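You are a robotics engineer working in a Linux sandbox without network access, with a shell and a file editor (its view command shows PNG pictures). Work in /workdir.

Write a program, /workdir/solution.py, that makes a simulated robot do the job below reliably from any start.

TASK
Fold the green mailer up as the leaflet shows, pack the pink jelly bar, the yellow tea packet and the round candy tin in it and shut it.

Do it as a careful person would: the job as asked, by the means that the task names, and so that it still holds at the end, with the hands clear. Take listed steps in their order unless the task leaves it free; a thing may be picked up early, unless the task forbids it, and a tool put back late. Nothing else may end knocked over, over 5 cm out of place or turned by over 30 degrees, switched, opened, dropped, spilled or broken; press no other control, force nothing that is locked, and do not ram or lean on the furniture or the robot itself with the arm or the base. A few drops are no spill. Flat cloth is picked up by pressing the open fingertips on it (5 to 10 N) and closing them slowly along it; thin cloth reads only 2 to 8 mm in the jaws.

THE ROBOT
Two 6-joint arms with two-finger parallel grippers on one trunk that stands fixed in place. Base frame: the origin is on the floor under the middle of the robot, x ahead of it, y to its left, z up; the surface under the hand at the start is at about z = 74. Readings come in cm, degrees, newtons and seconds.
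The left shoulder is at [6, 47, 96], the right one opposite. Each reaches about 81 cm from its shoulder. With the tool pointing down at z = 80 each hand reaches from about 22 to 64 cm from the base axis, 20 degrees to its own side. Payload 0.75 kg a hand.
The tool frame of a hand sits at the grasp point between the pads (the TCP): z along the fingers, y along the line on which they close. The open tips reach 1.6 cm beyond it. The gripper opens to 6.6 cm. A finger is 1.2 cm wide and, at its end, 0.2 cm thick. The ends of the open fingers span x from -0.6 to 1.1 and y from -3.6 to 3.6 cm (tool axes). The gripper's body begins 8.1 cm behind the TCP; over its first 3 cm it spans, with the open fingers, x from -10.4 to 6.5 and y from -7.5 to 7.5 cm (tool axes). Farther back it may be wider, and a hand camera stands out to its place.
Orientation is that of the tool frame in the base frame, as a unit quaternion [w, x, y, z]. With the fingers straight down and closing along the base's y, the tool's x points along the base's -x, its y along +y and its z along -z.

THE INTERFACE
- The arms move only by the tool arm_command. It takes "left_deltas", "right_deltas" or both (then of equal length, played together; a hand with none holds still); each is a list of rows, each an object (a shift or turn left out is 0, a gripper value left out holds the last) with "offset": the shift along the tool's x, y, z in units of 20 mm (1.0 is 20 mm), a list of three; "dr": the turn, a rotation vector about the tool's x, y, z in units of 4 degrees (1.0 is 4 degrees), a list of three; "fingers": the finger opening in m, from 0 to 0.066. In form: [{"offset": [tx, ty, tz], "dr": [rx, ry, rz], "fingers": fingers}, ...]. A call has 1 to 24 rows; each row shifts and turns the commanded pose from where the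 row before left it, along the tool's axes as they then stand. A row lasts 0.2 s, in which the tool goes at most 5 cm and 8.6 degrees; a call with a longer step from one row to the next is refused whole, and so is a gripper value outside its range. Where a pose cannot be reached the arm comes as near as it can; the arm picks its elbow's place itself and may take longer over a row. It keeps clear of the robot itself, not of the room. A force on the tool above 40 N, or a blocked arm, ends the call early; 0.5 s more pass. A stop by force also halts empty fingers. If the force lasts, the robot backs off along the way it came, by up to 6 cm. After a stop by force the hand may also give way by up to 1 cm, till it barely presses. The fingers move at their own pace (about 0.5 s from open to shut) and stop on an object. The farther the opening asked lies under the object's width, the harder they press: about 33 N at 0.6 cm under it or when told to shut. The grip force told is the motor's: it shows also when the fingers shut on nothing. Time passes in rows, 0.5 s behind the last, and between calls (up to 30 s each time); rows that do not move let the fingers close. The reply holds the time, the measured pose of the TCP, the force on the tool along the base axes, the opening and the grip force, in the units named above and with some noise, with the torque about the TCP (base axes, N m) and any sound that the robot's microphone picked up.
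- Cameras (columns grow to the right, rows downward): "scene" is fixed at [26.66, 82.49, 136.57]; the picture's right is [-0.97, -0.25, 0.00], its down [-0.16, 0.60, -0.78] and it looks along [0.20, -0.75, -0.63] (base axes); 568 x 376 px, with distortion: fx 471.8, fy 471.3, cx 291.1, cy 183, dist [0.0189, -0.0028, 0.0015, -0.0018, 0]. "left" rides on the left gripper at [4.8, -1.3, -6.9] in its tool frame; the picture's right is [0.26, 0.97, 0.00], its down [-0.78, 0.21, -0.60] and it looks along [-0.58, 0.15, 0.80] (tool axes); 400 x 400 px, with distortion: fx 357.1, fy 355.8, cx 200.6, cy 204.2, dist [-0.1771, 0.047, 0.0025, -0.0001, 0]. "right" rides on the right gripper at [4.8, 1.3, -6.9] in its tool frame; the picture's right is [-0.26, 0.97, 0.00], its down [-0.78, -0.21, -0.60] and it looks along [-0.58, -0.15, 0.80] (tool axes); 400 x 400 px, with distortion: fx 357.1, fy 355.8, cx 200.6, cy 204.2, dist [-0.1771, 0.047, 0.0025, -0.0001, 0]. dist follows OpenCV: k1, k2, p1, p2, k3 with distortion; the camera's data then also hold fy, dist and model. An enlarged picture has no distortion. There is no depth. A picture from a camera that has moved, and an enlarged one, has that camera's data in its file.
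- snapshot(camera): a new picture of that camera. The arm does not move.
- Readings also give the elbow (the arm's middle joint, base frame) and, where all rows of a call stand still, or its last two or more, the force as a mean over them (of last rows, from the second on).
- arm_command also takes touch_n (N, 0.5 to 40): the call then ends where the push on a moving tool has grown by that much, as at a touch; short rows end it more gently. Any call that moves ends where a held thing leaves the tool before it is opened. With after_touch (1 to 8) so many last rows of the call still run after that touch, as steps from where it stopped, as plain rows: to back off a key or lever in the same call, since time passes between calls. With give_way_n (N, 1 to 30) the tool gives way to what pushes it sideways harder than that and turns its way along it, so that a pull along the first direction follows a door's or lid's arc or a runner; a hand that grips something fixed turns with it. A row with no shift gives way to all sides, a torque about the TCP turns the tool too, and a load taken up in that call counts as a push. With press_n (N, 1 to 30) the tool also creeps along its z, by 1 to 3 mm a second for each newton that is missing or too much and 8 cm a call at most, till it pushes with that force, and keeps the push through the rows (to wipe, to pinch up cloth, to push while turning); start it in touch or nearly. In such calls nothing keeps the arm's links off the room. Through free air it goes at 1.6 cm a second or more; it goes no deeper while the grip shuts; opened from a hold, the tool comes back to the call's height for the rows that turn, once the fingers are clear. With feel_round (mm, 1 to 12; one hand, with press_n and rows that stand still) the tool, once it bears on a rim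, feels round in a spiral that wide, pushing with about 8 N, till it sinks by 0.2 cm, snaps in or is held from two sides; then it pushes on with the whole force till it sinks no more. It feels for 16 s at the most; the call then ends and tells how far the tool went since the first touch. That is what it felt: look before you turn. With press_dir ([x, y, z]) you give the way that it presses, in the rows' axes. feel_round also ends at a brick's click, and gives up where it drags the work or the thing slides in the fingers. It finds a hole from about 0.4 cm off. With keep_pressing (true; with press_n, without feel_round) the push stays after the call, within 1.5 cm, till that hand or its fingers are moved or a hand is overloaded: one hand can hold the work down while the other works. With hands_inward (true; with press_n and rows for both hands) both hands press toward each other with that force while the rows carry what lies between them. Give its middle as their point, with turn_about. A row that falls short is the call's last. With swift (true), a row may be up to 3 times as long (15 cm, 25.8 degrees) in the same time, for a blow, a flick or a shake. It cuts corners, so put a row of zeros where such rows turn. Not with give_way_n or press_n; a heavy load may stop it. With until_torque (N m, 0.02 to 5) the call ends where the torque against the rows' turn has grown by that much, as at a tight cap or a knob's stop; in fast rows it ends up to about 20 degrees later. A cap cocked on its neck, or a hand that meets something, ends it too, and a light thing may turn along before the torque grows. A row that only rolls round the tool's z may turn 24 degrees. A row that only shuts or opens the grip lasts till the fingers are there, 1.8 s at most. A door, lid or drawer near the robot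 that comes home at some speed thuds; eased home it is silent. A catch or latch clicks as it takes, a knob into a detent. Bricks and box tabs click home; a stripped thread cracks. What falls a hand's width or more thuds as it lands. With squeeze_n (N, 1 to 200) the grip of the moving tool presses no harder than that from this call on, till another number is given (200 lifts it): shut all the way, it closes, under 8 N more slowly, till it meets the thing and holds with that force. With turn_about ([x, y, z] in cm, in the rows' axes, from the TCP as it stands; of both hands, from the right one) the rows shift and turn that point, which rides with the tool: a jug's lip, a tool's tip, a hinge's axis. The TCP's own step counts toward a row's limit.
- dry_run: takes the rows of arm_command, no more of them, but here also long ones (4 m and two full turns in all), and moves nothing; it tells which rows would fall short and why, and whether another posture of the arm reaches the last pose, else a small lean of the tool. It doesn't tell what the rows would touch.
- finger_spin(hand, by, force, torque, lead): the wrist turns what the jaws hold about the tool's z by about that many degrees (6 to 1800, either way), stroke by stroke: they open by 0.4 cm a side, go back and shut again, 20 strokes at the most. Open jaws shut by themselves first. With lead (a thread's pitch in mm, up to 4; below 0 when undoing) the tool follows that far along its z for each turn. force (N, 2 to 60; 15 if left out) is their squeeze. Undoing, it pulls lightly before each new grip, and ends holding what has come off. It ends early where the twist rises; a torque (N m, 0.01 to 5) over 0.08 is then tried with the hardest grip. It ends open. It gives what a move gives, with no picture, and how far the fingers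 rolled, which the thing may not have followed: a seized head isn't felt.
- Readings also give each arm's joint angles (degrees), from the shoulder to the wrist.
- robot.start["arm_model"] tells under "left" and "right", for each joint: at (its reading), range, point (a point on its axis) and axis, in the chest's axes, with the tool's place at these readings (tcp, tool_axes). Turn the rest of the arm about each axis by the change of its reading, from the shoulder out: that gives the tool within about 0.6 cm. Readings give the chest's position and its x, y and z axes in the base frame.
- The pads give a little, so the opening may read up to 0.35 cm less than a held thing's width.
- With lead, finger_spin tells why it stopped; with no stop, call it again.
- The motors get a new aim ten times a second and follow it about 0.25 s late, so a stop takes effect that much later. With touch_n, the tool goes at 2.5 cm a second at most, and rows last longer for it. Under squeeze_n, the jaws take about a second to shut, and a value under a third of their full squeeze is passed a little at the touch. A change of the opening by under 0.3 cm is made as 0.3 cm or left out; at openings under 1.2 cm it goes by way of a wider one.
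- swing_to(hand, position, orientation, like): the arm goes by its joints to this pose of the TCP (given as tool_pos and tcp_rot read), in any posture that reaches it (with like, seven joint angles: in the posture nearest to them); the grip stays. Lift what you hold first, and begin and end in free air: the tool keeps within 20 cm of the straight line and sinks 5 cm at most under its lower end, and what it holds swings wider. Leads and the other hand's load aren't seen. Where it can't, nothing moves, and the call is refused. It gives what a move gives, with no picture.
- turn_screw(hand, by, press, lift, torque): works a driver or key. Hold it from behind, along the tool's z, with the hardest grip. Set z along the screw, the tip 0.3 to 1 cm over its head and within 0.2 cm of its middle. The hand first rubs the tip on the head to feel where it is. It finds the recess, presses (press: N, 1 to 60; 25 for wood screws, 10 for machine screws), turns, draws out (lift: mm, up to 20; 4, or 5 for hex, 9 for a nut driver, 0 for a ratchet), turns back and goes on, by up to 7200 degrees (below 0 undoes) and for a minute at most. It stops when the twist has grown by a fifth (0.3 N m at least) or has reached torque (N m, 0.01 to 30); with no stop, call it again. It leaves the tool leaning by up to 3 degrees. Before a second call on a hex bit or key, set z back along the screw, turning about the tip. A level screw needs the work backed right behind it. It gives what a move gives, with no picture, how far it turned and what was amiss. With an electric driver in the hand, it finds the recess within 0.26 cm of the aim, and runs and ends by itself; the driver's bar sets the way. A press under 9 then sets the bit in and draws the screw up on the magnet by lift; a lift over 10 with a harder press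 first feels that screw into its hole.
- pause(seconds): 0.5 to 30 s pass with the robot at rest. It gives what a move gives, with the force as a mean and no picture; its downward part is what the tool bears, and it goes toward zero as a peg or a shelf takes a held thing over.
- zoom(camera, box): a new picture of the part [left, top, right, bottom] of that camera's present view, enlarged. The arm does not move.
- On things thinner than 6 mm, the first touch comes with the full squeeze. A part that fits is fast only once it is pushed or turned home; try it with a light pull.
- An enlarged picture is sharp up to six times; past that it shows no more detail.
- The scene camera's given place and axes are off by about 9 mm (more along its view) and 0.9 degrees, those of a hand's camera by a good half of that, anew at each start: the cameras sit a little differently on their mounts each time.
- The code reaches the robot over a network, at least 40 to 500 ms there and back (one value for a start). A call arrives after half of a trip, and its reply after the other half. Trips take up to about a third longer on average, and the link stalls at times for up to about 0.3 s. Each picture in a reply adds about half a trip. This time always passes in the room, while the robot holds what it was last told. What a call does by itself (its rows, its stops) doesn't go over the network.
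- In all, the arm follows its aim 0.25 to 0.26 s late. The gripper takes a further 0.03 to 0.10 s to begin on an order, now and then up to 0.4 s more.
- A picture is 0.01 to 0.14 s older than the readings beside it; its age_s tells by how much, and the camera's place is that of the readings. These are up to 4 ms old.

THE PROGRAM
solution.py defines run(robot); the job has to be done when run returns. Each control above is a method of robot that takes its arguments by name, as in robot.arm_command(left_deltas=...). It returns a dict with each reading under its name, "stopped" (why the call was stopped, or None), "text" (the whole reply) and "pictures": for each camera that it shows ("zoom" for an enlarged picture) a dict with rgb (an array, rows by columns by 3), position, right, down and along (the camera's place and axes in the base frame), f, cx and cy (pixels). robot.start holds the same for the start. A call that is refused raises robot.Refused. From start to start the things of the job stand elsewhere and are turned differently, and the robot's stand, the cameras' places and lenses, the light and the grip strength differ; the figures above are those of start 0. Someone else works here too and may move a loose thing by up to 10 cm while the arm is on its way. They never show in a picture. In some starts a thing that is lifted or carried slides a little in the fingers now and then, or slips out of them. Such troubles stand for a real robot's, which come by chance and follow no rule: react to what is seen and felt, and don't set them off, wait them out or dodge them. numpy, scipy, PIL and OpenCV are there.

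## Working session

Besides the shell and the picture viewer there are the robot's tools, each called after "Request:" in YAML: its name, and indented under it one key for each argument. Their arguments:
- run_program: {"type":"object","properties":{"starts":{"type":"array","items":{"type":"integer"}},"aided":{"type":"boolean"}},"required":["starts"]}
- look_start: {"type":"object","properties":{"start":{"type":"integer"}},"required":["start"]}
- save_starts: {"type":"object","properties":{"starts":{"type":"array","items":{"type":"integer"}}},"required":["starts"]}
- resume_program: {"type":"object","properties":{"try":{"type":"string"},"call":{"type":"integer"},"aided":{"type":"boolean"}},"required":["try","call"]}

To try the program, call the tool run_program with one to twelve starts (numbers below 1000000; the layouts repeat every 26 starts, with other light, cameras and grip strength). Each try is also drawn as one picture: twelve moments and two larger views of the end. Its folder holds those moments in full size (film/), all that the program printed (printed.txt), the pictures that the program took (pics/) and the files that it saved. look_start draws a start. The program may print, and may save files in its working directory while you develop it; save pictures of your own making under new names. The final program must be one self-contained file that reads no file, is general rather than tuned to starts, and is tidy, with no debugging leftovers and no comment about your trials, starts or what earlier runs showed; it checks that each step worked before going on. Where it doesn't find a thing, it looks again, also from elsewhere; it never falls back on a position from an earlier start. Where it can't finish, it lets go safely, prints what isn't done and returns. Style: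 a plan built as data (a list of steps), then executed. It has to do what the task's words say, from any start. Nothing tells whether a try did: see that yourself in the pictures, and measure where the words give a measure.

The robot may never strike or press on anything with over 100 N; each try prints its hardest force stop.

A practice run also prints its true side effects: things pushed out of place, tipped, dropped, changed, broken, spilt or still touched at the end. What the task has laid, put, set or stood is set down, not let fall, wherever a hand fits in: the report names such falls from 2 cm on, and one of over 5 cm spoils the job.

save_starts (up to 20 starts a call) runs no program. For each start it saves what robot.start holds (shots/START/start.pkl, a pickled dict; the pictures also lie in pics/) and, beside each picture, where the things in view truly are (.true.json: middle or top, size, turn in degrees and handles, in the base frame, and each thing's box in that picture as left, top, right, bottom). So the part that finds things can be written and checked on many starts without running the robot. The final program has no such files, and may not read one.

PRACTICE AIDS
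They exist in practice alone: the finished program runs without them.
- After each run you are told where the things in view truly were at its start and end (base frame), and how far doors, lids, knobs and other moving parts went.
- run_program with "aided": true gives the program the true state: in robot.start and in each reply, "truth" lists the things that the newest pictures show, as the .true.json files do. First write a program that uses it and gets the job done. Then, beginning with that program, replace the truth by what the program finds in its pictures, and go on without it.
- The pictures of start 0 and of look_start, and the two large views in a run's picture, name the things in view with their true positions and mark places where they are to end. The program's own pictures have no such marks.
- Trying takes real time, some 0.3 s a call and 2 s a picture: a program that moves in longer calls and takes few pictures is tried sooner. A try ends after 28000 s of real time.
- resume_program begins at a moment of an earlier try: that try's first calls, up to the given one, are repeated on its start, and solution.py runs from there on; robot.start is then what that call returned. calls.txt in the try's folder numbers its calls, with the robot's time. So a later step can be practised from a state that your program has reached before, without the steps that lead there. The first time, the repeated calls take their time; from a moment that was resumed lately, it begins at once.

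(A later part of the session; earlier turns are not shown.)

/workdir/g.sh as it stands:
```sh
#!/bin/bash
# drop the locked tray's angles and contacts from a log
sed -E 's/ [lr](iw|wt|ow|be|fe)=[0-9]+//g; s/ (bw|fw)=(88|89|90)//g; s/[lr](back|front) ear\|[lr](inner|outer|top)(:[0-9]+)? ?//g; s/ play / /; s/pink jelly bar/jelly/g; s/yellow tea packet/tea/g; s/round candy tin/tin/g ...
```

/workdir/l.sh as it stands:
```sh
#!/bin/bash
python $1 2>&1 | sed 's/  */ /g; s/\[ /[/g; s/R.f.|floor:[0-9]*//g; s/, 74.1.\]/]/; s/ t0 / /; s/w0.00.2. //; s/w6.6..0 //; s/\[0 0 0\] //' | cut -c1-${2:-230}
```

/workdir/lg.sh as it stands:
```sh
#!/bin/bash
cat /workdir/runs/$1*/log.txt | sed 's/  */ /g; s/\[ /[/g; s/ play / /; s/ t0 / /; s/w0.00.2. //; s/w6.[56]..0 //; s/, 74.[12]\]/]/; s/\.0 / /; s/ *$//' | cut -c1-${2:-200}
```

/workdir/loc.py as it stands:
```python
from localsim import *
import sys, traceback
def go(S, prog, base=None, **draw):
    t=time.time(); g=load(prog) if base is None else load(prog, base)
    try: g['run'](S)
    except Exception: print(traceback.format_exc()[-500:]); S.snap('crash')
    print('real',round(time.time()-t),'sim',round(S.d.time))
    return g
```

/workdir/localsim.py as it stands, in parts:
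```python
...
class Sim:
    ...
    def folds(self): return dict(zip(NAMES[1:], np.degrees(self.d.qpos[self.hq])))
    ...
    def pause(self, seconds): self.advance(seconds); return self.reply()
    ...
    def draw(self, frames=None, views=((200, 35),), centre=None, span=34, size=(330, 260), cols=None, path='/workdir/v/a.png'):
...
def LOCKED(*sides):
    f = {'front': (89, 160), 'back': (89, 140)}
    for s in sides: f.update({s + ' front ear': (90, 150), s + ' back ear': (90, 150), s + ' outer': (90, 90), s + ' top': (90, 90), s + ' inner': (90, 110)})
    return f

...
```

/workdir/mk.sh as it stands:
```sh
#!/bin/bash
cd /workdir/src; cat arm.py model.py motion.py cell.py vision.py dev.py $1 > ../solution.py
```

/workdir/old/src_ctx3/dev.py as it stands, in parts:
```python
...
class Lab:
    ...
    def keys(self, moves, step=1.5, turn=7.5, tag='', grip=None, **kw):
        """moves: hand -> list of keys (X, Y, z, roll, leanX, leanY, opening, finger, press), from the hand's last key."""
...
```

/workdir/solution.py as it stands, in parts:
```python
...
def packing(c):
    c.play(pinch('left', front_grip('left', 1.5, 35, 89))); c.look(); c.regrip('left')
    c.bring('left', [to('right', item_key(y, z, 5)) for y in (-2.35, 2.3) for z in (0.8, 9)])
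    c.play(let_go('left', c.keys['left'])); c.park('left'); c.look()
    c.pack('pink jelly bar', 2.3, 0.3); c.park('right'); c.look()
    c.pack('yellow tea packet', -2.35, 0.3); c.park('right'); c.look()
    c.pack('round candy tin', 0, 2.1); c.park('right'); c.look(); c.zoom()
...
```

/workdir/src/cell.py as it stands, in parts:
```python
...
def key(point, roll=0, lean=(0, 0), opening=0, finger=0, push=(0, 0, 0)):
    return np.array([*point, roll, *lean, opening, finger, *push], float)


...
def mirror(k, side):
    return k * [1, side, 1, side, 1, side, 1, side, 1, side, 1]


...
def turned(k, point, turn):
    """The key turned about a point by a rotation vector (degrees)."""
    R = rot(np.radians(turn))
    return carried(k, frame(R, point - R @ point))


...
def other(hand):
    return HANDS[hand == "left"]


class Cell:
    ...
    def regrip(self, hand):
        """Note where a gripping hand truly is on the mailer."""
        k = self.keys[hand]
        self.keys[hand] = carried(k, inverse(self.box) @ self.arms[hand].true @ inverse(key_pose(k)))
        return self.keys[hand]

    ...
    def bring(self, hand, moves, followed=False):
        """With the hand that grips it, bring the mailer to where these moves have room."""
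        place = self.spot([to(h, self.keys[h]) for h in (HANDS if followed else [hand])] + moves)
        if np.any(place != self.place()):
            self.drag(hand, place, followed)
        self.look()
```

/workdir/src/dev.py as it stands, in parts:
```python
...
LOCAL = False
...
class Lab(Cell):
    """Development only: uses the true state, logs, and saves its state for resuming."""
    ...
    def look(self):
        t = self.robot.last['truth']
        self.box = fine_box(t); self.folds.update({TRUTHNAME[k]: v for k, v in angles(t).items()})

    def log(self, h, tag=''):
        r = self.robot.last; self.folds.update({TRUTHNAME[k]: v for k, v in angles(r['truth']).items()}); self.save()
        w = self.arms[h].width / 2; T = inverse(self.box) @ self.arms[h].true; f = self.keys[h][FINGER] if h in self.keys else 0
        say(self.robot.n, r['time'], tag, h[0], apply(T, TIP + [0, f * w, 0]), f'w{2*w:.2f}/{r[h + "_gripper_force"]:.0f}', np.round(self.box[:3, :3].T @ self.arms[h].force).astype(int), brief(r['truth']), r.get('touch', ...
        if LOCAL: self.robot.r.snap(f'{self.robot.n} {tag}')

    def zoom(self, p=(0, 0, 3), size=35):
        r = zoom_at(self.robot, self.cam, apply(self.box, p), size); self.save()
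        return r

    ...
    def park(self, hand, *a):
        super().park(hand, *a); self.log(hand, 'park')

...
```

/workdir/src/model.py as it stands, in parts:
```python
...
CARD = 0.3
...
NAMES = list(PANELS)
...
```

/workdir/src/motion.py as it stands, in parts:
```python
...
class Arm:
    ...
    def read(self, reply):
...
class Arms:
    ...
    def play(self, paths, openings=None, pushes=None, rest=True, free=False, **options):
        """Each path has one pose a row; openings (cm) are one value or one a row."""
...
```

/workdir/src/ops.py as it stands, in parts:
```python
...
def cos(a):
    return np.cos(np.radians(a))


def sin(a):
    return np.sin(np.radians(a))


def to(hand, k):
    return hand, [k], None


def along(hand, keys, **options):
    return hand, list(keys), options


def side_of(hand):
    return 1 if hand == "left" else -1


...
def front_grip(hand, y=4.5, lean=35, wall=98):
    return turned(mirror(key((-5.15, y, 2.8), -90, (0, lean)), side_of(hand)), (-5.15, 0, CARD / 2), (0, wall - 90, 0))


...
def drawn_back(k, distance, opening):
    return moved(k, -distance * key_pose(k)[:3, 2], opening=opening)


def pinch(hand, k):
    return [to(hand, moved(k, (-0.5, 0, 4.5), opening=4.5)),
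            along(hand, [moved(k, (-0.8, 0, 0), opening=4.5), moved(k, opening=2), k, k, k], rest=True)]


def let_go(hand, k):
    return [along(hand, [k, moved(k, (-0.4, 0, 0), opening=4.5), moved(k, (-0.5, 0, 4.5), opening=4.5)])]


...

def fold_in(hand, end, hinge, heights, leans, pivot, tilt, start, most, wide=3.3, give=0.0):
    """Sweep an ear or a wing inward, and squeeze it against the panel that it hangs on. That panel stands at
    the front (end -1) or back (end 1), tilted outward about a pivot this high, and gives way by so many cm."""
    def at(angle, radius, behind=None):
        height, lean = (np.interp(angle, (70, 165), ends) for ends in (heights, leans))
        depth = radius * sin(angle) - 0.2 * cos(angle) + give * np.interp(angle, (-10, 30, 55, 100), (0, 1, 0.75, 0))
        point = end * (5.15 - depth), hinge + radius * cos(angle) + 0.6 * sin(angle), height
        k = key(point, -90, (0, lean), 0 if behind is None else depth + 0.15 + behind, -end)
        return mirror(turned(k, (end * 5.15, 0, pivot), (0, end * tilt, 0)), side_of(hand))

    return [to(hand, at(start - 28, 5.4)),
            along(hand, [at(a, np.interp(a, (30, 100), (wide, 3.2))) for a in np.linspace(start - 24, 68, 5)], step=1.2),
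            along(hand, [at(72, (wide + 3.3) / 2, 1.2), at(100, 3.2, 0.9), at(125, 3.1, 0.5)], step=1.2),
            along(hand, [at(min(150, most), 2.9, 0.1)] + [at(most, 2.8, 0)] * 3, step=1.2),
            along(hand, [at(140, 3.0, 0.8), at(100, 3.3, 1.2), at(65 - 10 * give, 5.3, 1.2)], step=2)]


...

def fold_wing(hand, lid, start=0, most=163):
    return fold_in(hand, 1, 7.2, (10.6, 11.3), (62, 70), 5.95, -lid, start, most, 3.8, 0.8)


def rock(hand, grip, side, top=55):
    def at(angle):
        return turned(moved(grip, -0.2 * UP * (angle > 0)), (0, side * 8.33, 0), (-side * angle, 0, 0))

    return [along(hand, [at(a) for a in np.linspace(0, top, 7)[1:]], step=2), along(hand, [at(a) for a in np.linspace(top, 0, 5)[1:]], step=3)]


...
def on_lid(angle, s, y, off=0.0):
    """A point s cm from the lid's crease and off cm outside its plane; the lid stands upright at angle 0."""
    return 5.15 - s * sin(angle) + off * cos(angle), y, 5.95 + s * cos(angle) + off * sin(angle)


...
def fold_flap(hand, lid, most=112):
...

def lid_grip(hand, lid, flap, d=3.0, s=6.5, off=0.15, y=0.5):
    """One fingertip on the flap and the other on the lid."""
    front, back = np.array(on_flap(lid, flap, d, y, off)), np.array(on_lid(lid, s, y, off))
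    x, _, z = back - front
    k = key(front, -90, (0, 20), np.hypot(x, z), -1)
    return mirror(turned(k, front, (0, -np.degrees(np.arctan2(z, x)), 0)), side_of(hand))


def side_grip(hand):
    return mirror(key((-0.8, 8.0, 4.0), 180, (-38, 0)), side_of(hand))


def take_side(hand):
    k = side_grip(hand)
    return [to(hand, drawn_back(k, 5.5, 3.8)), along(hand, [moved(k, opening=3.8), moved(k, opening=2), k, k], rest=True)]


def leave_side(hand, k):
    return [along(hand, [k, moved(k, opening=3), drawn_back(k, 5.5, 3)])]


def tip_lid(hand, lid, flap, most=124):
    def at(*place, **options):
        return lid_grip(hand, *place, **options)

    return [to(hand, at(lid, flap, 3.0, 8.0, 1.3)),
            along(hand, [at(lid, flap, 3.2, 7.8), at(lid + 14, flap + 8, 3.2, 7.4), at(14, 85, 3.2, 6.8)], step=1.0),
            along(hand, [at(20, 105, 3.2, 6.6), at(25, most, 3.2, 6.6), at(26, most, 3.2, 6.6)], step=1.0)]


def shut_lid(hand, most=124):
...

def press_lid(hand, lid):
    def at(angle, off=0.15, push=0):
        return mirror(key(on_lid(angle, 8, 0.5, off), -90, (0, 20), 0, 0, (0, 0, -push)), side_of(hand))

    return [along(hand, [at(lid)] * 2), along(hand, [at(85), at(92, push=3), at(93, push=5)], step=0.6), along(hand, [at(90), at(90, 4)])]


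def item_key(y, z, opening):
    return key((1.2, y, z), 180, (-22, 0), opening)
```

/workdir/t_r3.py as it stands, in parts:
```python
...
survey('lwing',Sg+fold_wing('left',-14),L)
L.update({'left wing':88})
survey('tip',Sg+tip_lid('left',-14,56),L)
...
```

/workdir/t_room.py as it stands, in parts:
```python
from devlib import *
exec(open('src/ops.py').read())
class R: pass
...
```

```bash
cd /workdir && python - <<'E'
s=open('src/ops.py').read()
s=s.replace('''def rock(hand''','''def bend_wing(hand, lid, start=0, most=88):
    def at(angle, opening=0, away=0):
        k = drawn_back(key((5.15, 7.2 + 2.9, 5.95 + 5.9), -90, (0, 46)), away, opening)
        k = turned(turned(k, (5.15, 7.2, 0), (0, 0, angle)), (5.15, 0, 5.95), (0, -lid, 0))
        return mirror(k, side_of(hand))

    back = 0.56 * most - 6
    return [to(hand, at(start, 5, 4.5)), along(hand, [at(start, 5), at(start, 2), at(start), at(start)], rest=True),
            along(hand, [at(a) for a in np.linspace(start, most, 8)[1:]]),
            along(hand, [at(a) for a in np.linspace(most, back, 4)[1:]] + [at(back, 3), at(back, 3, 4.5)], step=2)]


def rock(hand''')
s=s.replace('''def fold_wing(hand, lid, start=0, most=163):
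    return fold_in(hand, 1, 7.2, (10.6, 11.3), (62, 70), 5.95, -lid, start, most, 3.8, 0.8)''','''def fold_wing(hand, lid, start=42, most=172):
    return fold_in(hand, 1, 7.2, (10.6, 11.3), (62, 70), 5.95, -lid, start, most, 3.6)''')
s=s.replace(''', wide=3.3, give=0.0):''',''', wide=3.3):''').replace(''', tilted outward about a pivot this high, and gives way by so many cm."""''',''', tilted outward about a pivot this high."""''')
s=s.replace(''' + give * np.interp(angle, (-10, 30, 55, 100), (0, 1, 0.75, 0))''','').replace('65 - 10 * give','65')
open('src/ops.py','w').write(s)
E
cat > src/x_24.py <<'E'
def run(robot):
    c = Lab(robot, 6, ('052_start6', 222)); c.look()
    c.folds.update({'lid': -14, 'flap': 0})
    c.play(take_side('left')); c.look(); c.regrip('left')
    M = fold_flap('right', c.folds['lid']); c.bring('left', M); c.play(M); c.look()
    for hand in ('right', 'left'):
        if not LOCAL: c.zoom(); c.robot.pause(seconds=0.5); c.look()
        M = bend_wing(hand, c.folds['lid'], c.folds[hand + ' wing']); c.bring(other(hand), M + fold_wing(hand, c.folds['lid'])); c.play(M); c.look()
        c.play(fold_wing(hand, c.folds['lid'], c.folds[hand + ' wing'])); c.park(hand); c.look(); c.zoom()
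        if hand == 'right':
            c.bring('left', take_side('right'))
            c.play(leave_side('left', c.keys['left'])); c.park('left'); c.look()
            c.play(take_side('right')); c.look(); c.regrip('right')
    if min(c.folds['left wing'], c.folds['right wing']) < 70: return
    M = tip_lid('left', c.folds['lid'], c.folds['flap']); c.bring('right', M + shut_lid('left') + press_lid('left', 74)); c.zoom(); c.play(M)
    c.play(leave_side('right', c.keys['right'])); c.park('right'); c.zoom()
    c.play(shut_lid('left')); c.look(); c.zoom()
    c.play(press_lid('left', c.folds['lid']))
    c.park('left'); c.zoom()
    if not LOCAL: c.zoom(); r = c.robot.pause(seconds=5); c.log('left')
E
cat > t_l1.py <<'E'
from loc import *
S=Sim(6,packed=1,pose=(37.6,2.2,18),folds={**LOCKED('left','right'),'left wing':(10,0),'lid':(-14,0)})
for n,v in (('lid',-14),('left wing',10)): S.rest[NAMES.index(n)-1]=v
S.my[NAMES.index('lid')-1]*=0.7
go(S,'ops x_24')
S.draw(S.frames[-24::2],views=((250,25),),cols=4,size=(300,240))
E
./l.sh t_l1.py 500 | ./g.sh | cut -c1-220
```

```text
Traceback (most recent call last):
 File "/workdir/loc.py", line 5, in go
 try: g['run'](S)
 ~~~~~~~~^^^
 File "prog", line 1295, in run
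 File "prog", line 626, in play
 File "prog", line 995, in travel
 File "prog", line 601, in travel
 File "prog", line 597, in reach
 File "prog", line 557, in route
Trouble: the left hand does not reach

real 1 sim 4
```

```bash
cd /workdir && python - <<'E'
s=open('src/x_24.py').read()
s=s.replace("""    c.play(take_side('left'))""","""    c.play(pinch('left', front_grip('left', 1.5, 35, 89))); c.look(); c.regrip('left')
    c.bring('left', take_side('left') + fold_flap('right', -14)); c.play(let_go('left', c.keys['left'])); c.look()
    c.play(take_side('left'))""")
open('src/x_24.py','w').write(s)
E
./l.sh t_l1.py 500 | ./g.sh | cut -c1-220
```

```text
3 9.1 to l [-5.71 1.51 7.3 ] w4.50/0 [38.08, 2.41] -74.6 llw=10 l=-13 
4 13.7 l [-5.17 1.51 2.78] w0.40/2 [4 0 0] [37.78, 2.36] -74.3 llw=10 l=-13 L.f0|front:4 :1 
spot [43. 3. 0.] {}
5 16.6 dragged l [-5.11 1.31 2.78] w0.40/2 [4 0 0] [43.12, 3.01] -89.6 llw=10 l=-13 L.f0|front:4 :1 :1 
6 19.0 l [-5.71 1.32 7.29] w4.50/0 [43.26, 3.11] -89.2 llw=10 l=-13 3 3 
7 23.8 to l [-4.21 8.04 8.31] w3.80/0 [43.57, 3.15] -90.7 llw=10 l=-13 
8 29.4 l [-0.69 7.93 4.1 ] w0.98/2 [43.72, 3.0] -90.9 llw=10 l=-13 L.f0|linner:2 L.f1|louter:2 :1 
spot [43.72 3. -0.85] {}
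9 34.6 to r [8.09 -9.5 18.24] w5.00/0 [43.72, 3.0] -90.9 llw=10 l=-13 L.f0|front L.f0|linner:2 L.f1|louter:2 
10 40.3 r [8.1 -4.19 18.24] w0.35/2 [4 0 -1] [43.73, 3.0] -90.9 llw=10 l=-13 L.f0|front L.f0|linner:2 L.f1|louter:2 R.f0|flap:4 
11 44.3 r [4.58 -4.15 15.16] w0.36/2 [-1 0 4] [43.77, 3.02] -90.7 f=110 llw=10 l=-10 rlw=-6 L.f0|front L.f0|linner:2 L.f1|louter:2 R.f0|flap:5 R.f1|rwing 
12 49.1 r [5.53 -9.5 17.56] w3.00/0 [43.78, 3.03] -90.7 f=56 llw=10 l=-13 L.f0|linner:2 L.f1|louter:2 R.f0|flap:41 R.f1|flap:30 R.f1|rwing 
spot [43.78 3.03 -0.71] {}
13 54.7 to r [7.2 -13.35 14.69] w5.00/0 [43.78, 3.03] -90.7 f=56 llw=10 l=-13 L.f0|front L.f0|linner:2 L.f1|louter:2 
14 60.1 r [6.54 -10.06 11.69] w0.25/33 [43.79, 3.03] -90.7 f=56 llw=10 l=-13 L.f0|linner:2 L.f1|louter:2 R.f0|rwing:33 R.f1|rwing:33 
15 63.8 r [3.68 -7.26 12.39] w0.23/33 [43.86, 3.09] -90.6 f=56 llw=10 l=-13 rlw=87 L.f0|front:4 L.f0|linner:2 L.f1|louter:2 R.f0|rwing:41 R.f1|rwing:41 :1 :1 
16 68.0 r [3.14 -11.66 15.73] w3.00/0 [43.81, 3.0] -90.8 f=56 llw=10 l=-13 rlw=43 L.f0|linner:2 L.f1|louter:2 R.f0|rwing:41 R.f1|rwing:40 :1 :1 
17 71.6 to r [5.1 -12.58 10.74] [43.81, 3.0] -90.8 f=56 llw=10 l=-13 rlw=43 L.f0|front L.f0|linner:2 L.f1|louter:2 
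18 73.6 r [3.34 -9.16 11.14] [0 -1 0] [43.81, 3.0] -90.8 f=56 llw=10 l=-13 rlw=64 L.f0|front L.f0|linner:2 L.f1|louter:2 R.f1|rwing 
19 75.8 r [3.93 -6.26 11.24] w3.30/0 [0 -2 0] [43.95, 3.1, 74.21] -89.9 f=56 llw=10 l=-15 rlw=110 L.f0|linner:2 L.f1|louter:2 R.f0|rwing:2 R.f1|rwing 
20 78.3 r [6.32 -5.17 11.02] w0.81/4 [0 -4 0] [44.18, 3.28, 74.31] -88.3 t1 f=56 llw=10 l=-14 rlw=161 L.f0|linner:2 L.f1|louter:2 R.f0|rwing:5 R.f1|lid:7 
21 80.3 r [1.63 -9.98 11.57] w6.07/0 [43.95, 3.22] -90.1 f=56 llw=10 l=-13 rlw=89 L.f0|linner:2 L.f1|louter:2 R.f0|rwing:4 R.f1|lid:4 
22 85.5 park r [-15.64 -29.92 24.24] [43.94, 3.21] -90.1 f=56 llw=10 l=-13 rlw=89 L.f0|front L.f0|linner:2 L.f1|louter:2 
spot [43.94 3.21 -0.1 ] {}
24 88.9 l [-4.78 7.91 8.44] w3.00/0 [44.3, 3.23] -88.9 f=56 llw=10 l=-13 rlw=89 L.f0|linner:34 L.f1|louter:33 :1 linner|louter:3 
26 96.8 park l [-20.27 48.76 20.23] [44.76, 3.28] -90.9 f=56 llw=10 l=-13 rlw=89 
28 104.4 to r [-4.19 -8. 8.34] w3.80/0 [45.21, 3.32] -92.9 f=56 llw=10 l=-13 rlw=89 
29 110.0 r [-0.72 -8.01 4.01] w0.98/2 [45.38, 3.19] -93.1 f=56 llw=10 l=-13 rlw=89 R.f0|router:2 R.f1|rinner:2 
spot [45. 3. 0.] {}
30 112.0 dragged r [-0.99 -8.05 4.01] w0.98/2 [45.15, 2.91] -90.6 f=56 llw=10 l=-13 rlw=89 R.f0|router:2 R.f1|rinner:2 :1 
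31 116.5 to l [6.19 13.25 14.98] w5.00/0 [45.15, 2.93] -90.5 f=56 llw=10 l=-13 rlw=89 R.f0|router:2 R.f1|rinner:2 
32 122.1 l [6.29 10.4 11.7 ] w0.19/33 [-3 -5 -1] [45.39, 2.66] -91.3 f=56 llw=10 l=-13 rlw=89 L.f0|lwing:44 L.f1|lwing:41 R.f0|router:2 R.f1|rinner:2 :2 
33 125.7 l [3.59 7.17 12.47] w0.24/33 [-1 0 1] [45.42, 2.7] -90.9 bw=87 f=56 llw=87 l=-13 rlw=89 L.f0|lwing:44 L.f1|lwing:41 R.f0|router:2 R.f1|rinner:2 :1 
34 129.9 l [3.13 11.67 15.71] w3.00/0 [45.4, 2.73] -90.7 f=56 llw=43 l=-13 rlw=89 L.f0|lwing:37 L.f1|lwing:36 R.f0|router:2 R.f1|rinner:2 :1 
35 133.3 to l [5.07 12.59 10.73] [45.4, 2.74] -90.7 f=56 llw=43 l=-13 rlw=89 R.f0|router:2 R.f1|rinner:2 
36 135.4 l [3.33 9.17 11.14] [0 1 0] [45.4, 2.74] -90.7 f=56 llw=64 l=-13 rlw=89 L.f0|lwing R.f0|router:2 R.f1|rinner:2 
37 137.6 l [3.89 6.31 11.19] w3.30/0 [0 2 -1] [45.46, 2.7, 74.2] -91.2 f=56 llw=112 l=-16 rlw=89 L.f0|lwing L.f1|lwing:2 R.f0|router:2 R.f1|rinner:2 
38 140.0 l [6.23 5.22 11.01] w0.80/3 [0 4 0] [45.7, 2.52, 74.29] -92.8 f=56 llw=162 l=-13 rlw=89 L.f0|lid:5 L.f1|lwing:4 R.f0|router:2 R.f1|rinner:2 
39 142.0 l [1.62 9.98 11.55] w6.07/0 [45.41, 2.72] -90.7 f=56 llw=89 l=-13 rlw=89 L.f0|lid:4 L.f1|lwing:7 R.f0|router:2 R.f1|rinner:2 
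40 147.0 park l [-22.23 45.69 20.23] [45.4, 2.73] -90.7 f=56 llw=89 l=-13 rlw=89 R.f0|router:2 R.f1|rinner:2 
spot [37. 4.5 30. ] {}
42 150.7 dragged r [-1.03 -8.15 4.01] w0.98/2 [37.17, 4.38] -60.5 f=56 llw=89 l=-13 rlw=89 R.f0|router:2 R.f1|rinner:2 :1 
44 155.3 to l [6.3 0.5 18.85] w5.53/0 [37.16, 4.38] -60.4 f=56 llw=89 l=-13 rlw=89 R.f0|router:2 R.f1|rinner:2 
45 158.1 l [-0.54 0.52 15.34] w4.82/0 [0 1 2] [37.17, 4.38] -60.4 f=81 llw=89 l=16 rlw=89 L.f0|lid L.f1|flap:2 R.f0|router:2 R.f1|rinner:2 
46 159.9 l [-1.6 0.4 12.43] w3.32/1 [-3 1 3] [37.23, 4.36] -60.5 bw=87 f=108 llw=89 l=38 rlw=89 L.f0|lid:2 L.f1|flap:4 R.f0|router:2 R.f1|flap:1 R.f1|rinner:2 
47 163.3 r [-4.43 -8.1 8.34] w3.00/0 [39.36, 5.29] -63.2 f=71 llw=89 l=43 rlw=89 L.f0|lid:3 L.f1|flap:4 R.f0|router:32 R.f1|flap 2 R.f1|rinner:36 :2 :2 rinner|router:5 
49 172.4 park r [-25.13 -25.27 24.23] [40.04, 5.56] -63.2 f=61 llw=89 l=45 rlw=89 L.f0|lid L.f1|flap back|tea :2 :1 
51 174.4 l [-2.84 0.49 9.18] w3.30/0 [0 0 1] [40.14, 5.61] -63.1 f=60 llw=89 l=63 rlw=89 L.f0|lid L.f1|flap:1 back|tea :2 :1 
52 176.2 l [-3.77 0.5 7.1 ] w3.40/0 [0 0 1] [40.26, 5.65] -63.1 f=56 llw=89 l=76 rlw=89 L.f0|lid:2 L.f1|flap back|jelly:1 back|tea:2 :2 :3 :2 
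53 178.2 l [-4.98 0.44 8.73] w3.00/0 [0 0 1] [40.46, 5.72] -63.0 f=61 llw=89 l=73 rlw=89 L.f0|flap L.f0|lid:2 back|jelly :1 
55 179.7 l [-2.57 0.44 8.48] [0 0 1] [43.66, 6.78] -66.8 f=64 llw=89 l=67 rlw=89 L.f0|flap:2 L.f1|flap:1 :1 :1 
56 181.7 l [-3.06 1.03 4.96] [44.2, 6.97] -67.3 f=68 llw=89 l=77 rlw=89 L.f1|flap:1 :3 :1 
57 183.3 l [-2.92 0.46 9.93] [44.83, 7.0] -66.7 f=62 llw=89 l=54 rlw=89 L.f1|flap:1 :1 :2 
58 188.7 park l [6.1 48.83 20.2 ] [45.54, 7.1] -67.8 f=56 llw=89 l=42 rlw=89 L.f0|flap L.f1|flap :1 :1 :1 
real 41 sim 189
```

```bash
cd /workdir && ./mk.sh "ops.py x_24.py"
```

```text
(no output)
```

Request:
resume_program:
  try: "052_start6"
  call: 222
  aided: true

```text
start 6: the program ran to its end; ended at 743 s after 68 calls; force stops 0; side effects: none; picture: runs/053_start6/film.png
truly, at the start (base frame, cm): green mailer middle [32.1, 3.1, 74.1], turned -98.0 degrees; pink jelly bar middle [38.9, -23.8, 75.8], turned -78.0 degrees; green mailer inside top [32.5, 3.0, 74.3], turned -98.0 degrees; yellow tea packet middle [46.3, -22.3, 75.8], turned -78.0 degrees; round candy tin middle [30.6, -25.5, 75.8], turned -78.0 degrees; preserves board middle [38.3, -24.0, 74.4], turned -78.0 degrees; green mailer back wall middle [40.1, 2.0, 74.1], turned to -0.0 degrees (shut 90.0, open 0.0); green mailer left back ear middle [41.3, 12.1, 74.1], turned to 0.0 degrees (shut 90.0, open 0.0); green mailer front wall middle [24.2, 4.2, 74.1], turned to -0.0 degrees (shut 90.0, open 0.0); green mailer left outer wall middle [33.6, 14.2, 74.1], turned to -0.0 degrees (shut 90.0, open 0.0); green mailer right inner wall middle [29.7, -14.4, 74.1], turned to -0.0 degrees (shut 90.0, open 0.0); green mailer right back ear middle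 [38.5, -8.1, 74.1], turned to 0.0 degrees (shut 90.0, open 0.0); green mailer right outer wall middle [30.6, -8.1, 74.1], turned to -0.0 degrees (shut 90.0, open 0.0); green mailer lid middle [47.9, 0.9, 74.1], turned to -0.0 degrees (shut 90.0, open 0.0); green mailer left wall top middle [34.1, 17.4, 74.1], turned to -0.0 degrees (shut 90.0, open 0.0); green mailer left front ear middle [25.7, 14.3, 74.1], turned to -0.0 degrees (shut 90.0, open 0.0)
truly, at the end (base frame, cm): pink jelly bar middle [31.8, 7.2, 75.2], turned 26.0 degrees; napkin middle [36.1, 62.0, 75.6], its own corners [[27.4, 66.1, 74.5], [38.9, 70.6, 74.6], [41.9, 55.7, 77.3], [34.6, 52.8, 74.4]], 37% lying open; preserves board middle [38.3, -24.0, 74.4], turned -78.0 degrees; green mailer right front ear middle [34.6, -1.8, 76.9], turned to 89.4 degrees (shut 90.0, open 0.0); green mailer right outer wall middle [37.3, -0.5, 77.1], turned to 89.6 degrees (shut 90.0, open 0.0); green mailer right inner wall middle [36.9, 0.1, 77.2], turned to 97.4 degrees (shut 90.0, open 0.0); green mailer left lid wing middle [31.4, 14.6, 85.0], turned to 80.7 degrees (shut 90.0, open 0.0); green mailer tuck flap middle [35.2, 8.1, 89.3], turned to 103.8 degrees (shut 90.0, open 0.0); green mailer front wall middle [28.4, 3.7, 77.0], turned to 89.5 degrees (shut 90.0, open 0.0); green mailer left wall top middle [28.5, 13.3, 79.9], turned to 93.6 degrees (shut 90.0, open 0.0); green mailer left back ear middle [30.9, 14.8, 76.9], turned to 89.4 degrees (shut 90.0, open 0.0); green mailer left outer wall middle [28.3, 13.6, 77.1], turned to 89.5 degrees (shut 90.0, open 0.0); green mailer lid middle [37.2, 9.4, 84.9], turned to -0.7 degrees (shut 90.0, open 0.0)
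truly, parts that move: green mailer back wall turns from 90 (shut) to 0 (open) degrees: -0 at the start, -0 to 91.3 on the way, 89.5 at the end; green mailer left back ear turns from 90 (shut) to 0 (open) degrees: 0 at the start, 0 to 89.4 on the way, 89.4 at the end; green mailer front wall turns from 90 (shut) to 0 (open) degrees: -0 at the start, -0 to 89.5 on the way, 89.5 at the end; green mailer left outer wall turns from 90 (shut) to 0 (open) degrees: -0 at the start, -0 to 90.4 on the way, 89.5 at the end; green mailer right inner wall turns from 90 (shut) to 0 (open) degrees: -0 at the start, -0 to 98.6 on the way, 97.4 at the end; green mailer right back ear turns from 90 (shut) to 0 (open) degrees: 0 at the start, 0 to 90 on the way, 89.4 at the end; green mailer right outer wall turns from 90 (shut) to 0 (open) degrees: -0 at the start, -0 to 90.4 on the way, 89.6 at the end; green mailer lid turns from 90 (shut) to 0 (open) degrees: -0 at the start, -16.5 to 30.2 on the way, -0.7 at the end
```

```bash
cd /workdir; ./lg.sh 053 300 | ./g.sh | cut -c1-150; ls runs/053_start6/pics | grep png | tr '\n' ' '
```

```text
224 564.3 to l [-5.77 1.62 7.17] w4.45/0 [-4 11 2] [37.6, 2.2] -72 llw=10 l=-14 rlw=-2
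225 567.7 l [-5.07 1.6 2.73] w0.19/33 [-2 8 4] [37.8, 2.2] -72 llw=10 l=-14 rlw=-1
spot [43. 1.5 0. ] {}
226 570.6 dragged l [-5.19 1.65 2.78] w0.19/33 [0 1 2] [43.2, 1.6] -90 llw=10 l=-14 rlw=-1
227 572.9 l [-5.84 1.88 6.66] w4.54/0 [-1 1 -9] [43.2, 1.6] -90 llw=10 l=-14 rlw=-1
228 577.8 to l [-4.22 8.14 8.34] w3.84/0 [-6 11 2] [43.2, 1.6] -90 llw=10 l=-14 rlw=-1
229 581 l [-0.68 8. 3.82] w0.84/28 [-3 7 1] [43.3, 1.6] -90.0 llw=10 l=-14 rlw=-1
spot [43.28 1.65 0.65] {}
231 587.2 to r [8.26 -9.57 18.08] w5.00/0 [-4 -2 1] [43.3, 1.6] -90 llw=10 l=-14 rlw=-1
232 591.1 r [8.23 -4.25 17.91] w0.19/34 [-4 -3 1] [43.3, 1.6] -90 llw=10 l=-15 rlw=-1 tf=2
233 595.2 r [4.8 -4.14 15.47] w0.19/33 [-11 -8 8] [43.4, 1.6] -89 llw=10 l=-12 rlw=-7 tf=110
234 599.1 r [5.62 -9.38 16.97] w2.98/0 [12 7 -10] [43.4, 1.6] -89 llw=10 l=-12 rlw=-1 tf=56
spot [43.42 1.65 0.65] {}
238 607.5 to r [7.1 -13.36 14.56] w4.98/0 [-4 -1 0] [43.4, 1.6] -89 llw=10 l=-12 rlw=-1 tf=56
239 610.6 r [6.6 -9.95 11.65] w0.21/33 [5 1 2] [43.4, 1.7] -89 llw=10 l=-13 rlw=-2 tf=56
240 614.2 r [3.62 -7.22 12.57] w0.19/32 [-8 -13 3] [43.4, 1.6] -89 llw=10 l=-12 rlw=87 tf=56
241 617.3 r [3.01 -11.59 15.22] w2.98/0 [11 10 -6] [43.4, 1.6] -89 llw=10 l=-12 rlw=43 tf=56
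242 621 to r [5.2 -12.47 10.63] [2 2 1] [43.4, 1.6] -89.0 llw=10 l=-12 rlw=43
243 622.9 r [3.41 -9.14 10.77] [16 6 -8] [43.4, 1.6] -89 llw=10 l=-12 rlw=55
244 625 r [3.86 -6.25 11.23] w3.34/0 [-15 -9 5] [43.5, 1.7] -89.0 llw=10 l=-15 rlw=108 tf=55
245 626.7 r [6.26 -5.08 11.06] w0.71/2 [-15 -11 6] [43.7, 1.8, 74.3] -88 t1 llw=10 l=-16 rlw=165 tf=55
246 628.6 r [1.62 -9.94 11.09] w6.09/0 [15 8 -9] [43.6, 1.8] -88 llw=10 l=-14 rlw=85
247 633.9 park r [-16.05 -28.05 24.31] [7 5 1] [43.6, 1.7] -88 llw=10 l=-14 tf=55
spot [43.57 1.75 1.95] {}
249 636.7 l [-4.08 8.02 7.63] w3.04/0 [7 -12 -8] [43.4, 1.8] -87 llw=10 l=-14 rlw=85 tf=55
251 644.3 park l [-18.04 50.76 20.31] [7 1 1] [43.4, 1.8] -87 l=-14 rlw=85 tf=55
253 652 to r [-4.23 -7.99 8.33] w3.78/0 [-2 -4 1] [43.4, 1.8] -87.0 l=-14 rlw=85 tf=55
254 655.3 r [-0.72 -7.85 3.98] w0.84/27 [0 0 1] [43.4, 1.7] -87 l=-14 rlw=85 tf=55
spot [43.45 1.7 3.17] {}
257 661.5 to l [6.29 13.35 14.86] w5.00/0 [-4 2 0] [43.4, 1.7] -87 llw=10 l=-14 rlw=85 tf=55
258 664.8 l [6.08 9.97 11.65] w0.19/33 [-1 -1 1] [43.5, 1.7] -87 llw=9 l=-14 rlw=85 tf=55
259 668.3 l [3.91 7.39 12.4 ] w0.19/33 [-9 14 3] [43.4, 1.8] -87 llw=88 l=-14 rlw=85 tf=55
260 671.4 l [3.28 11.67 15.35] w2.98/0 [11 -10 -6] [43.5, 1.7] -87 llw=43 l=-15 rlw=85 tf=55
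261 675 to l [5.16 12.67 10.71] [3 -1 1] [43.5, 1.7] -87.0 llw=43 rlw=85
262 677.1 l [3.46 9.36 10.69] [15 -4 -9] [43.5, 1.7] -87 llw=54 rlw=85
263 679.3 l [4.15 6.41 11.17] w3.30/1 [-8 8 5] [43.6, 1.7, 74.3] -88 t1 llw=106 l=-15 rlw=85
264 681.4 l [6.56 5.42 10.86] w0.73/2 [-5 3 1] [44.1, 1.5, 74.4] -90 t2 llw=155 l=-16 rlw=85 tf=55
265 683.2 l [1.77 9.99 11.74] w6.11/0 [14 -8 -9] [44.0, 1.4] -90 llw=81 rlw=85
267 689.5 park l [-17.26 48.11 20.16] [8 3 -1] [44.0, 1.4] -90 l=-14 rlw=85
spot [37. 6. 30.] {}
269 693.4 dragged r [-0.65 -8.11 4.05] w0.84/28 [2 0 0] [37.7, 6.0] -63 t1 l=-14 rlw=85
271 698.5 to l [6.7 0.58 18.56] w5.50/0 [7 -7 -3] [37.6, 6.0] -63 llw=81 l=-14 rlw=85 tf=55
272 701.2 l [-0.33 0.59 15.42] w4.85/1 [8 -15 0] [37.6, 6.0] -63 llw=81 l=17 rlw=85 tf=82
273 703 l [-1.04 0.35 12.62] w3.32/2 [4 -15 3] [37.6, 6.0] -63.0 llw=81 l=24 rlw=85 tf=123
274 705.5 r [-4.14 -8.02 8.11] w2.94/0 [11 8 -8] [37.6, 6.0] -63 llw=81 l=23 rlw=85 tf=123
276 714 park r [-25.83 -27.24 23.84] [6 3 -3] [37.6, 6.0] -63.0 bw=91 llw=81 l=22 rlw=85 tf=123
278 716.8 l [-2.25 0.2 10.06] w3.36/4 [3 -4 12] [36.8, 5.5] -65 bw=91 llw=83 l=30 rlw=86 tf=139
279 718.4 l [-1.78 0.05 9.46] w3.34/3 [-1 0 0] [36.8, 5.5] -65 bw=91 llw=84 l=29 rlw=86 tf=144
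280 720.5 l [-4.5 0.1 9.15] w3.09/1 [3 -13 0] [32.6, 3.2] -63 bw=91 llw=81 l=12 rlw=85 tf=153
282 723.4 l [3.52 0.64 14.01] w0.76/22 [-1 2 -11] [31.1, 2.9, 79.1] -63 t2 llw=81 rlw=85 tf=172
283 727.9 l [-2.21 -0.5 8.92] w0.73/22 [4 1 28] [26.6, -0.6] -63 llw=81 l=-1 rlw=85 tf=172
284 729.4 l [-2.54 0.46 10.23] w0.69/20 [3 -2 -11] [26.6, 0.1, 74.9] -62 t7 bw=91 llw=81 l=-10 rlw=85 tf=172
287 737 park l [14.36 47.47 20.13] [3 -1 -4] [32.8, 6.5] -57.0 bw=91 llw=81 rlw=85 tf=104
290 743.3 l [14.36 47.47 20.13] [3 -1 -4] [32.8, 6.5] -57 bw=91 llw=81 rlw=85 tf=104
294_zoom.png 308_zoom.png 316_zoom.png 330_zoom.png 332_zoom.png 339_zoom.png 344_zoom.png 351_zoom.png 352_zoom.png 
```

```bash
cd /workdir
python - <<'E'
s=open('src/ops.py').read()
a=s.index('def fold_in('); b=s.index('def bend_wing')
s=s[:a]+'''def fold_in(hand, place, start, spare):
    """Sweep a panel inward with one finger, and squeeze it against the panel that it hangs on till the fingers are
    spare cm apart. place(angle, depth, reach, opening) gives the key for a fingertip so far from their crease."""
    def at(angle, radius, behind=None):
        depth = radius * sin(angle) - 0.2 * cos(angle)
        return place(angle, depth, radius * cos(angle) + 0.6 * sin(angle), 0 if behind is None else depth + 0.15 + behind)

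    shut = place(180, spare / 2 + 0.2, -2.8, spare)
    return [to(hand, at(start - 28, 5.4)),
            along(hand, [at(a, 3.4) for a in np.linspace(start - 24, 68, 5)], step=1.2),
            along(hand, [at(72, 3.3, 1.2), at(100, 3.2, 0.9), at(125, 3.1, 0.5)], step=1.2),
            along(hand, [at(150, 2.9, 0.1)] + [shut] * 4, step=1.2),
            along(hand, [at(140, 3.0, 0.8), at(100, 3.3, 1.2), at(65, 5.3, 1.2)], step=2)]


def from_side(hand, end, hinge, heights, leans, pivot, tilt):
    """For fold_in on an upright crease of a panel that stands at the front (end -1) or back (end 1),
    tilted outward about a pivot this high."""
    def place(angle, depth, reach, opening):
        height, lean = (np.interp(angle, (70, 165), ends) for ends in (heights, leans))
        k = key((end * (5.15 - depth), hinge + reach, height), -90, (0, lean), opening, -end)
        return mirror(turned(k, (end * 5.15, 0, pivot), (0, end * tilt, 0)), side_of(hand))

    return place


def fold_ear(hand, end, wall, start=0):
    return fold_in(hand, from_side(hand, end, 8.0, (1.8, 2.8), (42, 57), CARD / 2, 90 - wall), start, 0.85)


def fold_wing(hand, lid, start=42):
    return fold_in(hand, from_side(hand, 1, 7.2, (10.6, 11.3), (62, 70), 5.95, -lid), start, 0)


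def over_flap(hand, lid):
    def place(angle, depth, reach, opening):
        k = key((5.15 - depth, 1.0, 15.8 + reach), -90, (0, 22), opening, -1)
        return mirror(turned(k, (5.15, 0, 5.95), (0, -lid, 0)), side_of(hand))

    return place


def squeeze_flap(hand, lid, start=56):
    return fold_in(hand, over_flap(hand, lid), start, 0)[:-1]


def swing_lid(hand, lid, most=56):
    back = 0.56 * most - 8
    return [along(hand, [over_flap(hand, a)(180, 0.2, -2.8, 0) for a in np.linspace(lid, most, 9)[1:]]),
            along(hand, [over_flap(hand, a)(180, 0.2, -2.8, 0) for a in np.linspace(most, back, 4)[1:]], step=2),
            along(hand, [over_flap(hand, back)(0, *place) for place in ((2.1, -1.9, 3), (3.4, 0, 4.6), (3.6, 3, 5))], step=1.5)]


'''+s[b:]
a=s.index('def lid_grip('); b=s.index('def side_grip')
s=s[:a]+s[b:]
a=s.index('def tip_lid('); b=s.index('def item_key')
s=s[:a]+'''def press_lid(hand, lid):
    def at(angle, s=8, off=0.15, push=0):
        return mirror(key(on_lid(angle, s, 0.5, off), -90, (8, 20), 0, 0, (0, 0, -push)), side_of(hand))

    return [to(hand, at(lid, 9, 2.5)), along(hand, [at(lid, 8.6), at(40, 8.2), at(52, 7.8)], step=0.8),
            along(hand, [at(62, 7.6), at(72, 7.6)], step=0.8), along(hand, [at(85), at(92, push=4), at(93, push=8)], step=0.6),
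            along(hand, [at(90), at(90, 8, 4)])]


'''+s[b:]
open('src/ops.py','w').write(s)
E
cat > src/x_25.py <<'E'
def run(robot):
    c = Lab(robot, 6, ('053_start6', 267)); c.look()
    if LOCAL: c.play(take_side('right')); c.look(); c.regrip('right')
    c.folds.update({'lid': -14, 'flap': 55, 'left wing': 81})
    c.play(fold_wing('left', -14, 81)); c.look()
    M = squeeze_flap('left', -14); c.bring('right', M + swing_lid('left', -14) + press_lid('left', 25)); c.play(M); c.look()
    c.play(leave_side('right', c.keys['right'])); c.park('right'); c.zoom()
    c.regrip('left'); c.play(swing_lid('left', -14)); c.look(); c.zoom()
    c.play(press_lid('left', c.folds['lid']))
    c.park('left'); c.zoom()
    if not LOCAL: c.zoom(); r = c.robot.pause(seconds=5); c.log('left')
E
cat > t_l1.py <<'E'
from loc import *
S=Sim(6,packed=1,pose=(44,1.4,0),folds={**LOCKED('left','right'),'left wing':(81,150),'right wing':(87,160),'flap':(55,110),'lid':(-14,0)})
for n,v in (('lid',-14),): S.rest[NAMES.index(n)-1]=v
S.my[NAMES.index('lid')-1]*=0.85
go(S,'ops x_25')
S.draw(S.frames[-16:],views=((250,25),),cols=4,size=(300,240))
E
./l.sh t_l1.py 500 | ./g.sh | cut -c1-220
```

```text
4 11.5 to r [-4.19 -8. 8.33] w3.80/0 [44.69, 1.39] -93.1 f=56 llw=81 l=-14 rlw=88 :1 :1 
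5 17.2 r [-0.72 -8.01 4.01] w0.98/2 [44.89, 1.3] -93.4 f=56 llw=81 l=-14 rlw=88 R.f0|router:2 R.f1|rinner:2 
7 24.0 to l [2.18 10.94 11.46] [44.9, 1.31] -93.4 f=56 llw=81 l=-14 rlw=88 R.f0|router:2 R.f1|rinner:2 
8 26.0 l [3.31 9.02 11.32] [44.9, 1.31] -93.4 f=56 llw=81 l=-14 rlw=88 R.f0|router:2 R.f1|rinner:2 
9 28.2 l [3.87 6.11 11.35] w3.30/0 [0 1 0] [44.94, 1.28] -93.6 f=56 llw=116 l=-16 rlw=88 L.f1|lwing:1 R.f0|router:2 R.f1|rinner:2 
10 30.5 l [6.72 5.19 10.88] w0.27/33 [2 3 -1] [45.19, 0.95] -94.8 f=56 llw=180 l=-14 rlw=88 L.f0|lwing:12 L.f0|lid:28 L.f1|lwing:17 L.f1|lid:22 R.f0|router:2 R.f1|rinner:2 :1 
11 32.5 l [1.7 9.98 11.61] w6.07/0 [45.15, 0.96] -94.5 f=56 llw=100 l=-14 rlw=88 L.f0|lwing:11 L.f0|lid:28 L.f1|lwing:17 L.f1|lid:22 R.f0|router:2 R.f1|rinner:2 
spot [40. 4.5 20. ] {}
12 35.7 dragged r [-0.77 -9.37 4.02] w0.99/2 [41.27, 3.39] -73.6 bw=85 f=56 llw=142 l=-26 rlw=88 L.f1|lwing:5 R.f0|router:2 R.f1|rinner:2 :1 
13 39.5 to l [6.38 0.96 20.97] [40.3, 4.17] -70.7 f=56 llw=100 l=-14 rlw=88 L.f1|lwing:2 R.f0|router:2 R.f1|rinner:2 
14 41.5 l [5.02 1.01 18.06] [40.29, 4.17] -70.8 f=57 llw=100 l=-14 rlw=88 L.f0|flap R.f0|router:2 R.f1|rinner:2 
15 43.8 l [4.7 0.99 15.42] w3.32/1 [0 2 4] [40.29, 4.18] -70.8 f=115 llw=100 l=-14 rlw=88 L.f0|flap L.f1|flap:4 R.f0|router:2 R.f1|rinner:2 
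16 46.0 l [6.88 0.79 14.59] w0.38/2 [-4 0 1] [40.38, 4.12] -71.2 f=181 llw=100 l=-16 rlw=88 L.f0|lid:30 L.f1|flap:41 L.f1|lid:4 R.f0|router:2 R.f1|rinner:2 flap|lwing:15 
17 49.4 r [-4.47 -8.11 8.35] w3.00/0 [40.39, 4.04] -71.2 f=181 llw=100 l=-17 rlw=88 L.f1|lid:5 R.f0|router:36 R.f1|rinner:32 back|jelly :2 :2 rinner|router 
19 57.8 park r [-22.96 -28.22 24.23] [40.37, 4.02] -71.2 f=182 llw=100 l=-17 rlw=88 L.f1|lid:5 back|jelly back|tea :1 :1 
21 62.1 l [-0.94 0.94 9.58] w0.41/2 [41.52, 6.07] -68.9 f=176 llw=100 l=63 rlw=88 L.f0|flap:9 L.f0|lid:37 L.f1|flap:19 L.f1|lid:23 back|tea :2 :3 :1 :2 
22 64.1 l [2.19 0.75 13.01] w0.45/2 [0 0 3] [41.85, 5.91] -69.9 f=175 llw=100 l=33 rlw=88 L.f0|lid:35 L.f1|flap:13 L.f1|lid:24 :2 
23 66.3 l [-3.23 0.99 16.35] w5.00/0 [42.17, 6.02] -70.8 f=100 llw=100 l=32 rlw=88 L.f0|lid:31 L.f1|flap:12 L.f1|lid:17 back|jelly :2 :1 
25 69.1 to l [2.51 0.53 14.87] [42.42, 6.04] -71.4 f=100 llw=100 l=32 rlw=88 
26 71.5 l [-0.8 0.48 10.98] [0 0 1] [42.58, 6.05] -71.4 f=100 llw=100 l=54 rlw=88 L.f0|lid:1 :1 :1 
27 73.2 l [-1.87 0.46 8.63] [1 1 1] [42.65, 6.05] -71.3 bw=91 f=87 llw=100 l=72 rlw=88 L.f0|lid:6 L.f1|lid:2 back|jelly:2 flap|front:6 :2 
28 75.4 l [-2.84 0.73 5.29] [1 -1 5] [42.65, 6.16] -71.3 f=-62 fw=85 llw=100 l=97 rlw=89 L.f0|lid:3 L.f1|lid:5 back|jelly:2 flap|front:6 :2 :1 
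29 77.2 l [-2.8 0.44 10.03] [42.8, 6.13] -71.0 f=-50 llw=100 l=67 rlw=88 L.f0|lid L.f1|lid:4 back|jelly flap|front:4 :1 :1 
30 82.6 park l [-2.26 49.48 20.23] [43.17, 6.18] -71.2 f=-50 llw=100 l=51 rlw=88 L.f0|lid L.f1|flap :1 :1 :1 
real 22 sim 83
```

```bash
cd /workdir && python - <<'E'
s=open('src/ops.py').read()
a=s.index('def swing_lid('); b=s.index('def bend_wing')
s=s[:a]+'''def over_lid(hand, angle, pitch, opening, s=7.1, off=0.15, push=0):
    """The rear finger's tip on the lid, with the hand pitched forward."""
    point = on_lid(angle, s, 1.0, off)
    return mirror(turned(key(point, -90, (0, 22), opening, 1, (0, 0, -push)), point, (0, -pitch, 0)), side_of(hand))


def swing_lid(hand, lid):
    angles = np.linspace(lid, 68, 10)[1:]
    return [along(hand, [over_lid(hand, a, a, 0, off=0) for a in part]) for part in (angles[:5], angles[5:])]


def press_lid(hand):
    def at(*place, **options):
        return over_lid(hand, *place, **options)

    return [along(hand, [at(68, 66, 0.9), at(69, 52, 1.9), at(70, 36, 3.3), at(73, 16, 4.3)], step=0.8),
            along(hand, [at(80, 0, 5), at(90, -4, 5, 7.5, push=3), at(92, -4, 5, 7.5, push=8)], step=0.6),
            along(hand, [at(90, -4, 5, 7.5), at(90, -4, 5, 7.5, 4)])]


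'''+s[b:]
a=s.rindex('def press_lid('); b=s.index('def item_key')
s=s[:a]+s[b:]
open('src/ops.py','w').write(s)
s=open('src/x_25.py').read()
s=s.replace("c.play(fold_wing('left', -14, 81)); c.look()","c.play(fold_wing('left', -14, 81)); c.park('left'); c.look()").replace("press_lid('left', 25)","press_lid('left')").replace("press_lid('left', c.folds['lid'])","press_lid('left')").replace("c.regrip('left'); c.play(swing_lid('left', -14)); c.look(); c.zoom()","c.keys['left'] = over_lid('left', -14, -14, 0, off=0); c.regrip('left'); c.play(swing_lid('left', -14)); c.look(); c.zoom()")
open('src/x_25.py','w').write(s)
E
./l.sh t_l1.py 500 | ./g.sh | cut -c1-220 | tail -13; ./mk.sh "ops.py x_25.py"
```

```text
14 45.9 to l [6.46 1. 20.98] [45.18, 7.38] -60.4 f=56 llw=100 l=-14 rlw=88 R.f0|router:2 R.f1|rinner:2 
15 48.0 l [5.02 0.99 18.1 ] [45.18, 7.39] -60.4 f=61 llw=100 l=-12 rlw=88 L.f0|flap R.f0|router:2 R.f1|rinner:2 
16 50.2 l [4.6 0.89 15.43] w3.31/1 [0 1 3] [45.2, 7.38] -60.4 f=112 llw=100 l=-13 rlw=88 L.f0|flap L.f1|flap:3 R.f0|router:2 R.f1|rinner:2 
17 52.4 l [6.83 0.7 14.31] w0.39/2 [-4 1 2] [45.26, 7.33] -60.4 f=179 llw=100 l=-12 rlw=88 L.f0|lid:30 L.f1|flap:37 R.f0|router:2 R.f1|rinner:2 flap|lwing:17 
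18 55.8 r [-4.47 -8.11 8.35] w3.00/0 [45.31, 7.25] -60.2 f=179 llw=100 l=-12 rlw=88 L.f1|flap:4 R.f0|router:37 R.f1|rinner:33 rinner|router 
20 64.5 park r [-33.64 -23.83 24.23] [45.32, 7.18] -60.0 f=179 llw=100 l=-13 rlw=88 L.f1|flap:4 
22 67.3 l [1.42 0.64 12.5 ] w0.41/2 [3 0 3] [46.49, 7.81] -59.2 f=177 llw=100 l=38 rlw=88 L.f0|lid:34 L.f1|flap:14 L.f1|lid:15 :1 
23 69.7 l [-1.43 1.01 8.67] w0.41/2 [-2 0 -3] [46.45, 8.29, 74.31] -59.1 t1 f=177 llw=100 l=73 rlw=88 L.f0|lid:34 L.f1|flap:11 L.f1|lid:22 :1 :1 
25 72.3 l [-1.37 0.91 8.38] w4.31/1 [1 0 1] [47.73, 8.98] -60.0 bw=91 f=100 llw=100 l=75 rlw=88 L.f0|flap:6 L.f0|lid:28 L.f1|flap:15 L.f1|lid:18 :1 :1 
26 74.5 l [-2.34 1.23 5.69] w4.99/0 [0 1 12] [47.77, 9.02] -60.0 bw=91 f=101 llw=100 l=93 rlw=89 L.f0|lid:14 flap|floor:11 :1 :1 
27 76.4 l [-2.17 0.95 10.05] w5.00/0 [47.88, 9.04] -59.7 f=102 llw=100 l=68 rlw=88 L.f0|lid:11 flap|floor:9 :1 :1 :1 
28 81.6 park l [4.7 51.99 20.22] [48.35, 9.18] -60.5 f=100 llw=100 l=49 rlw=88 L.f0|lid :1 :1 
real 20 sim 82
```

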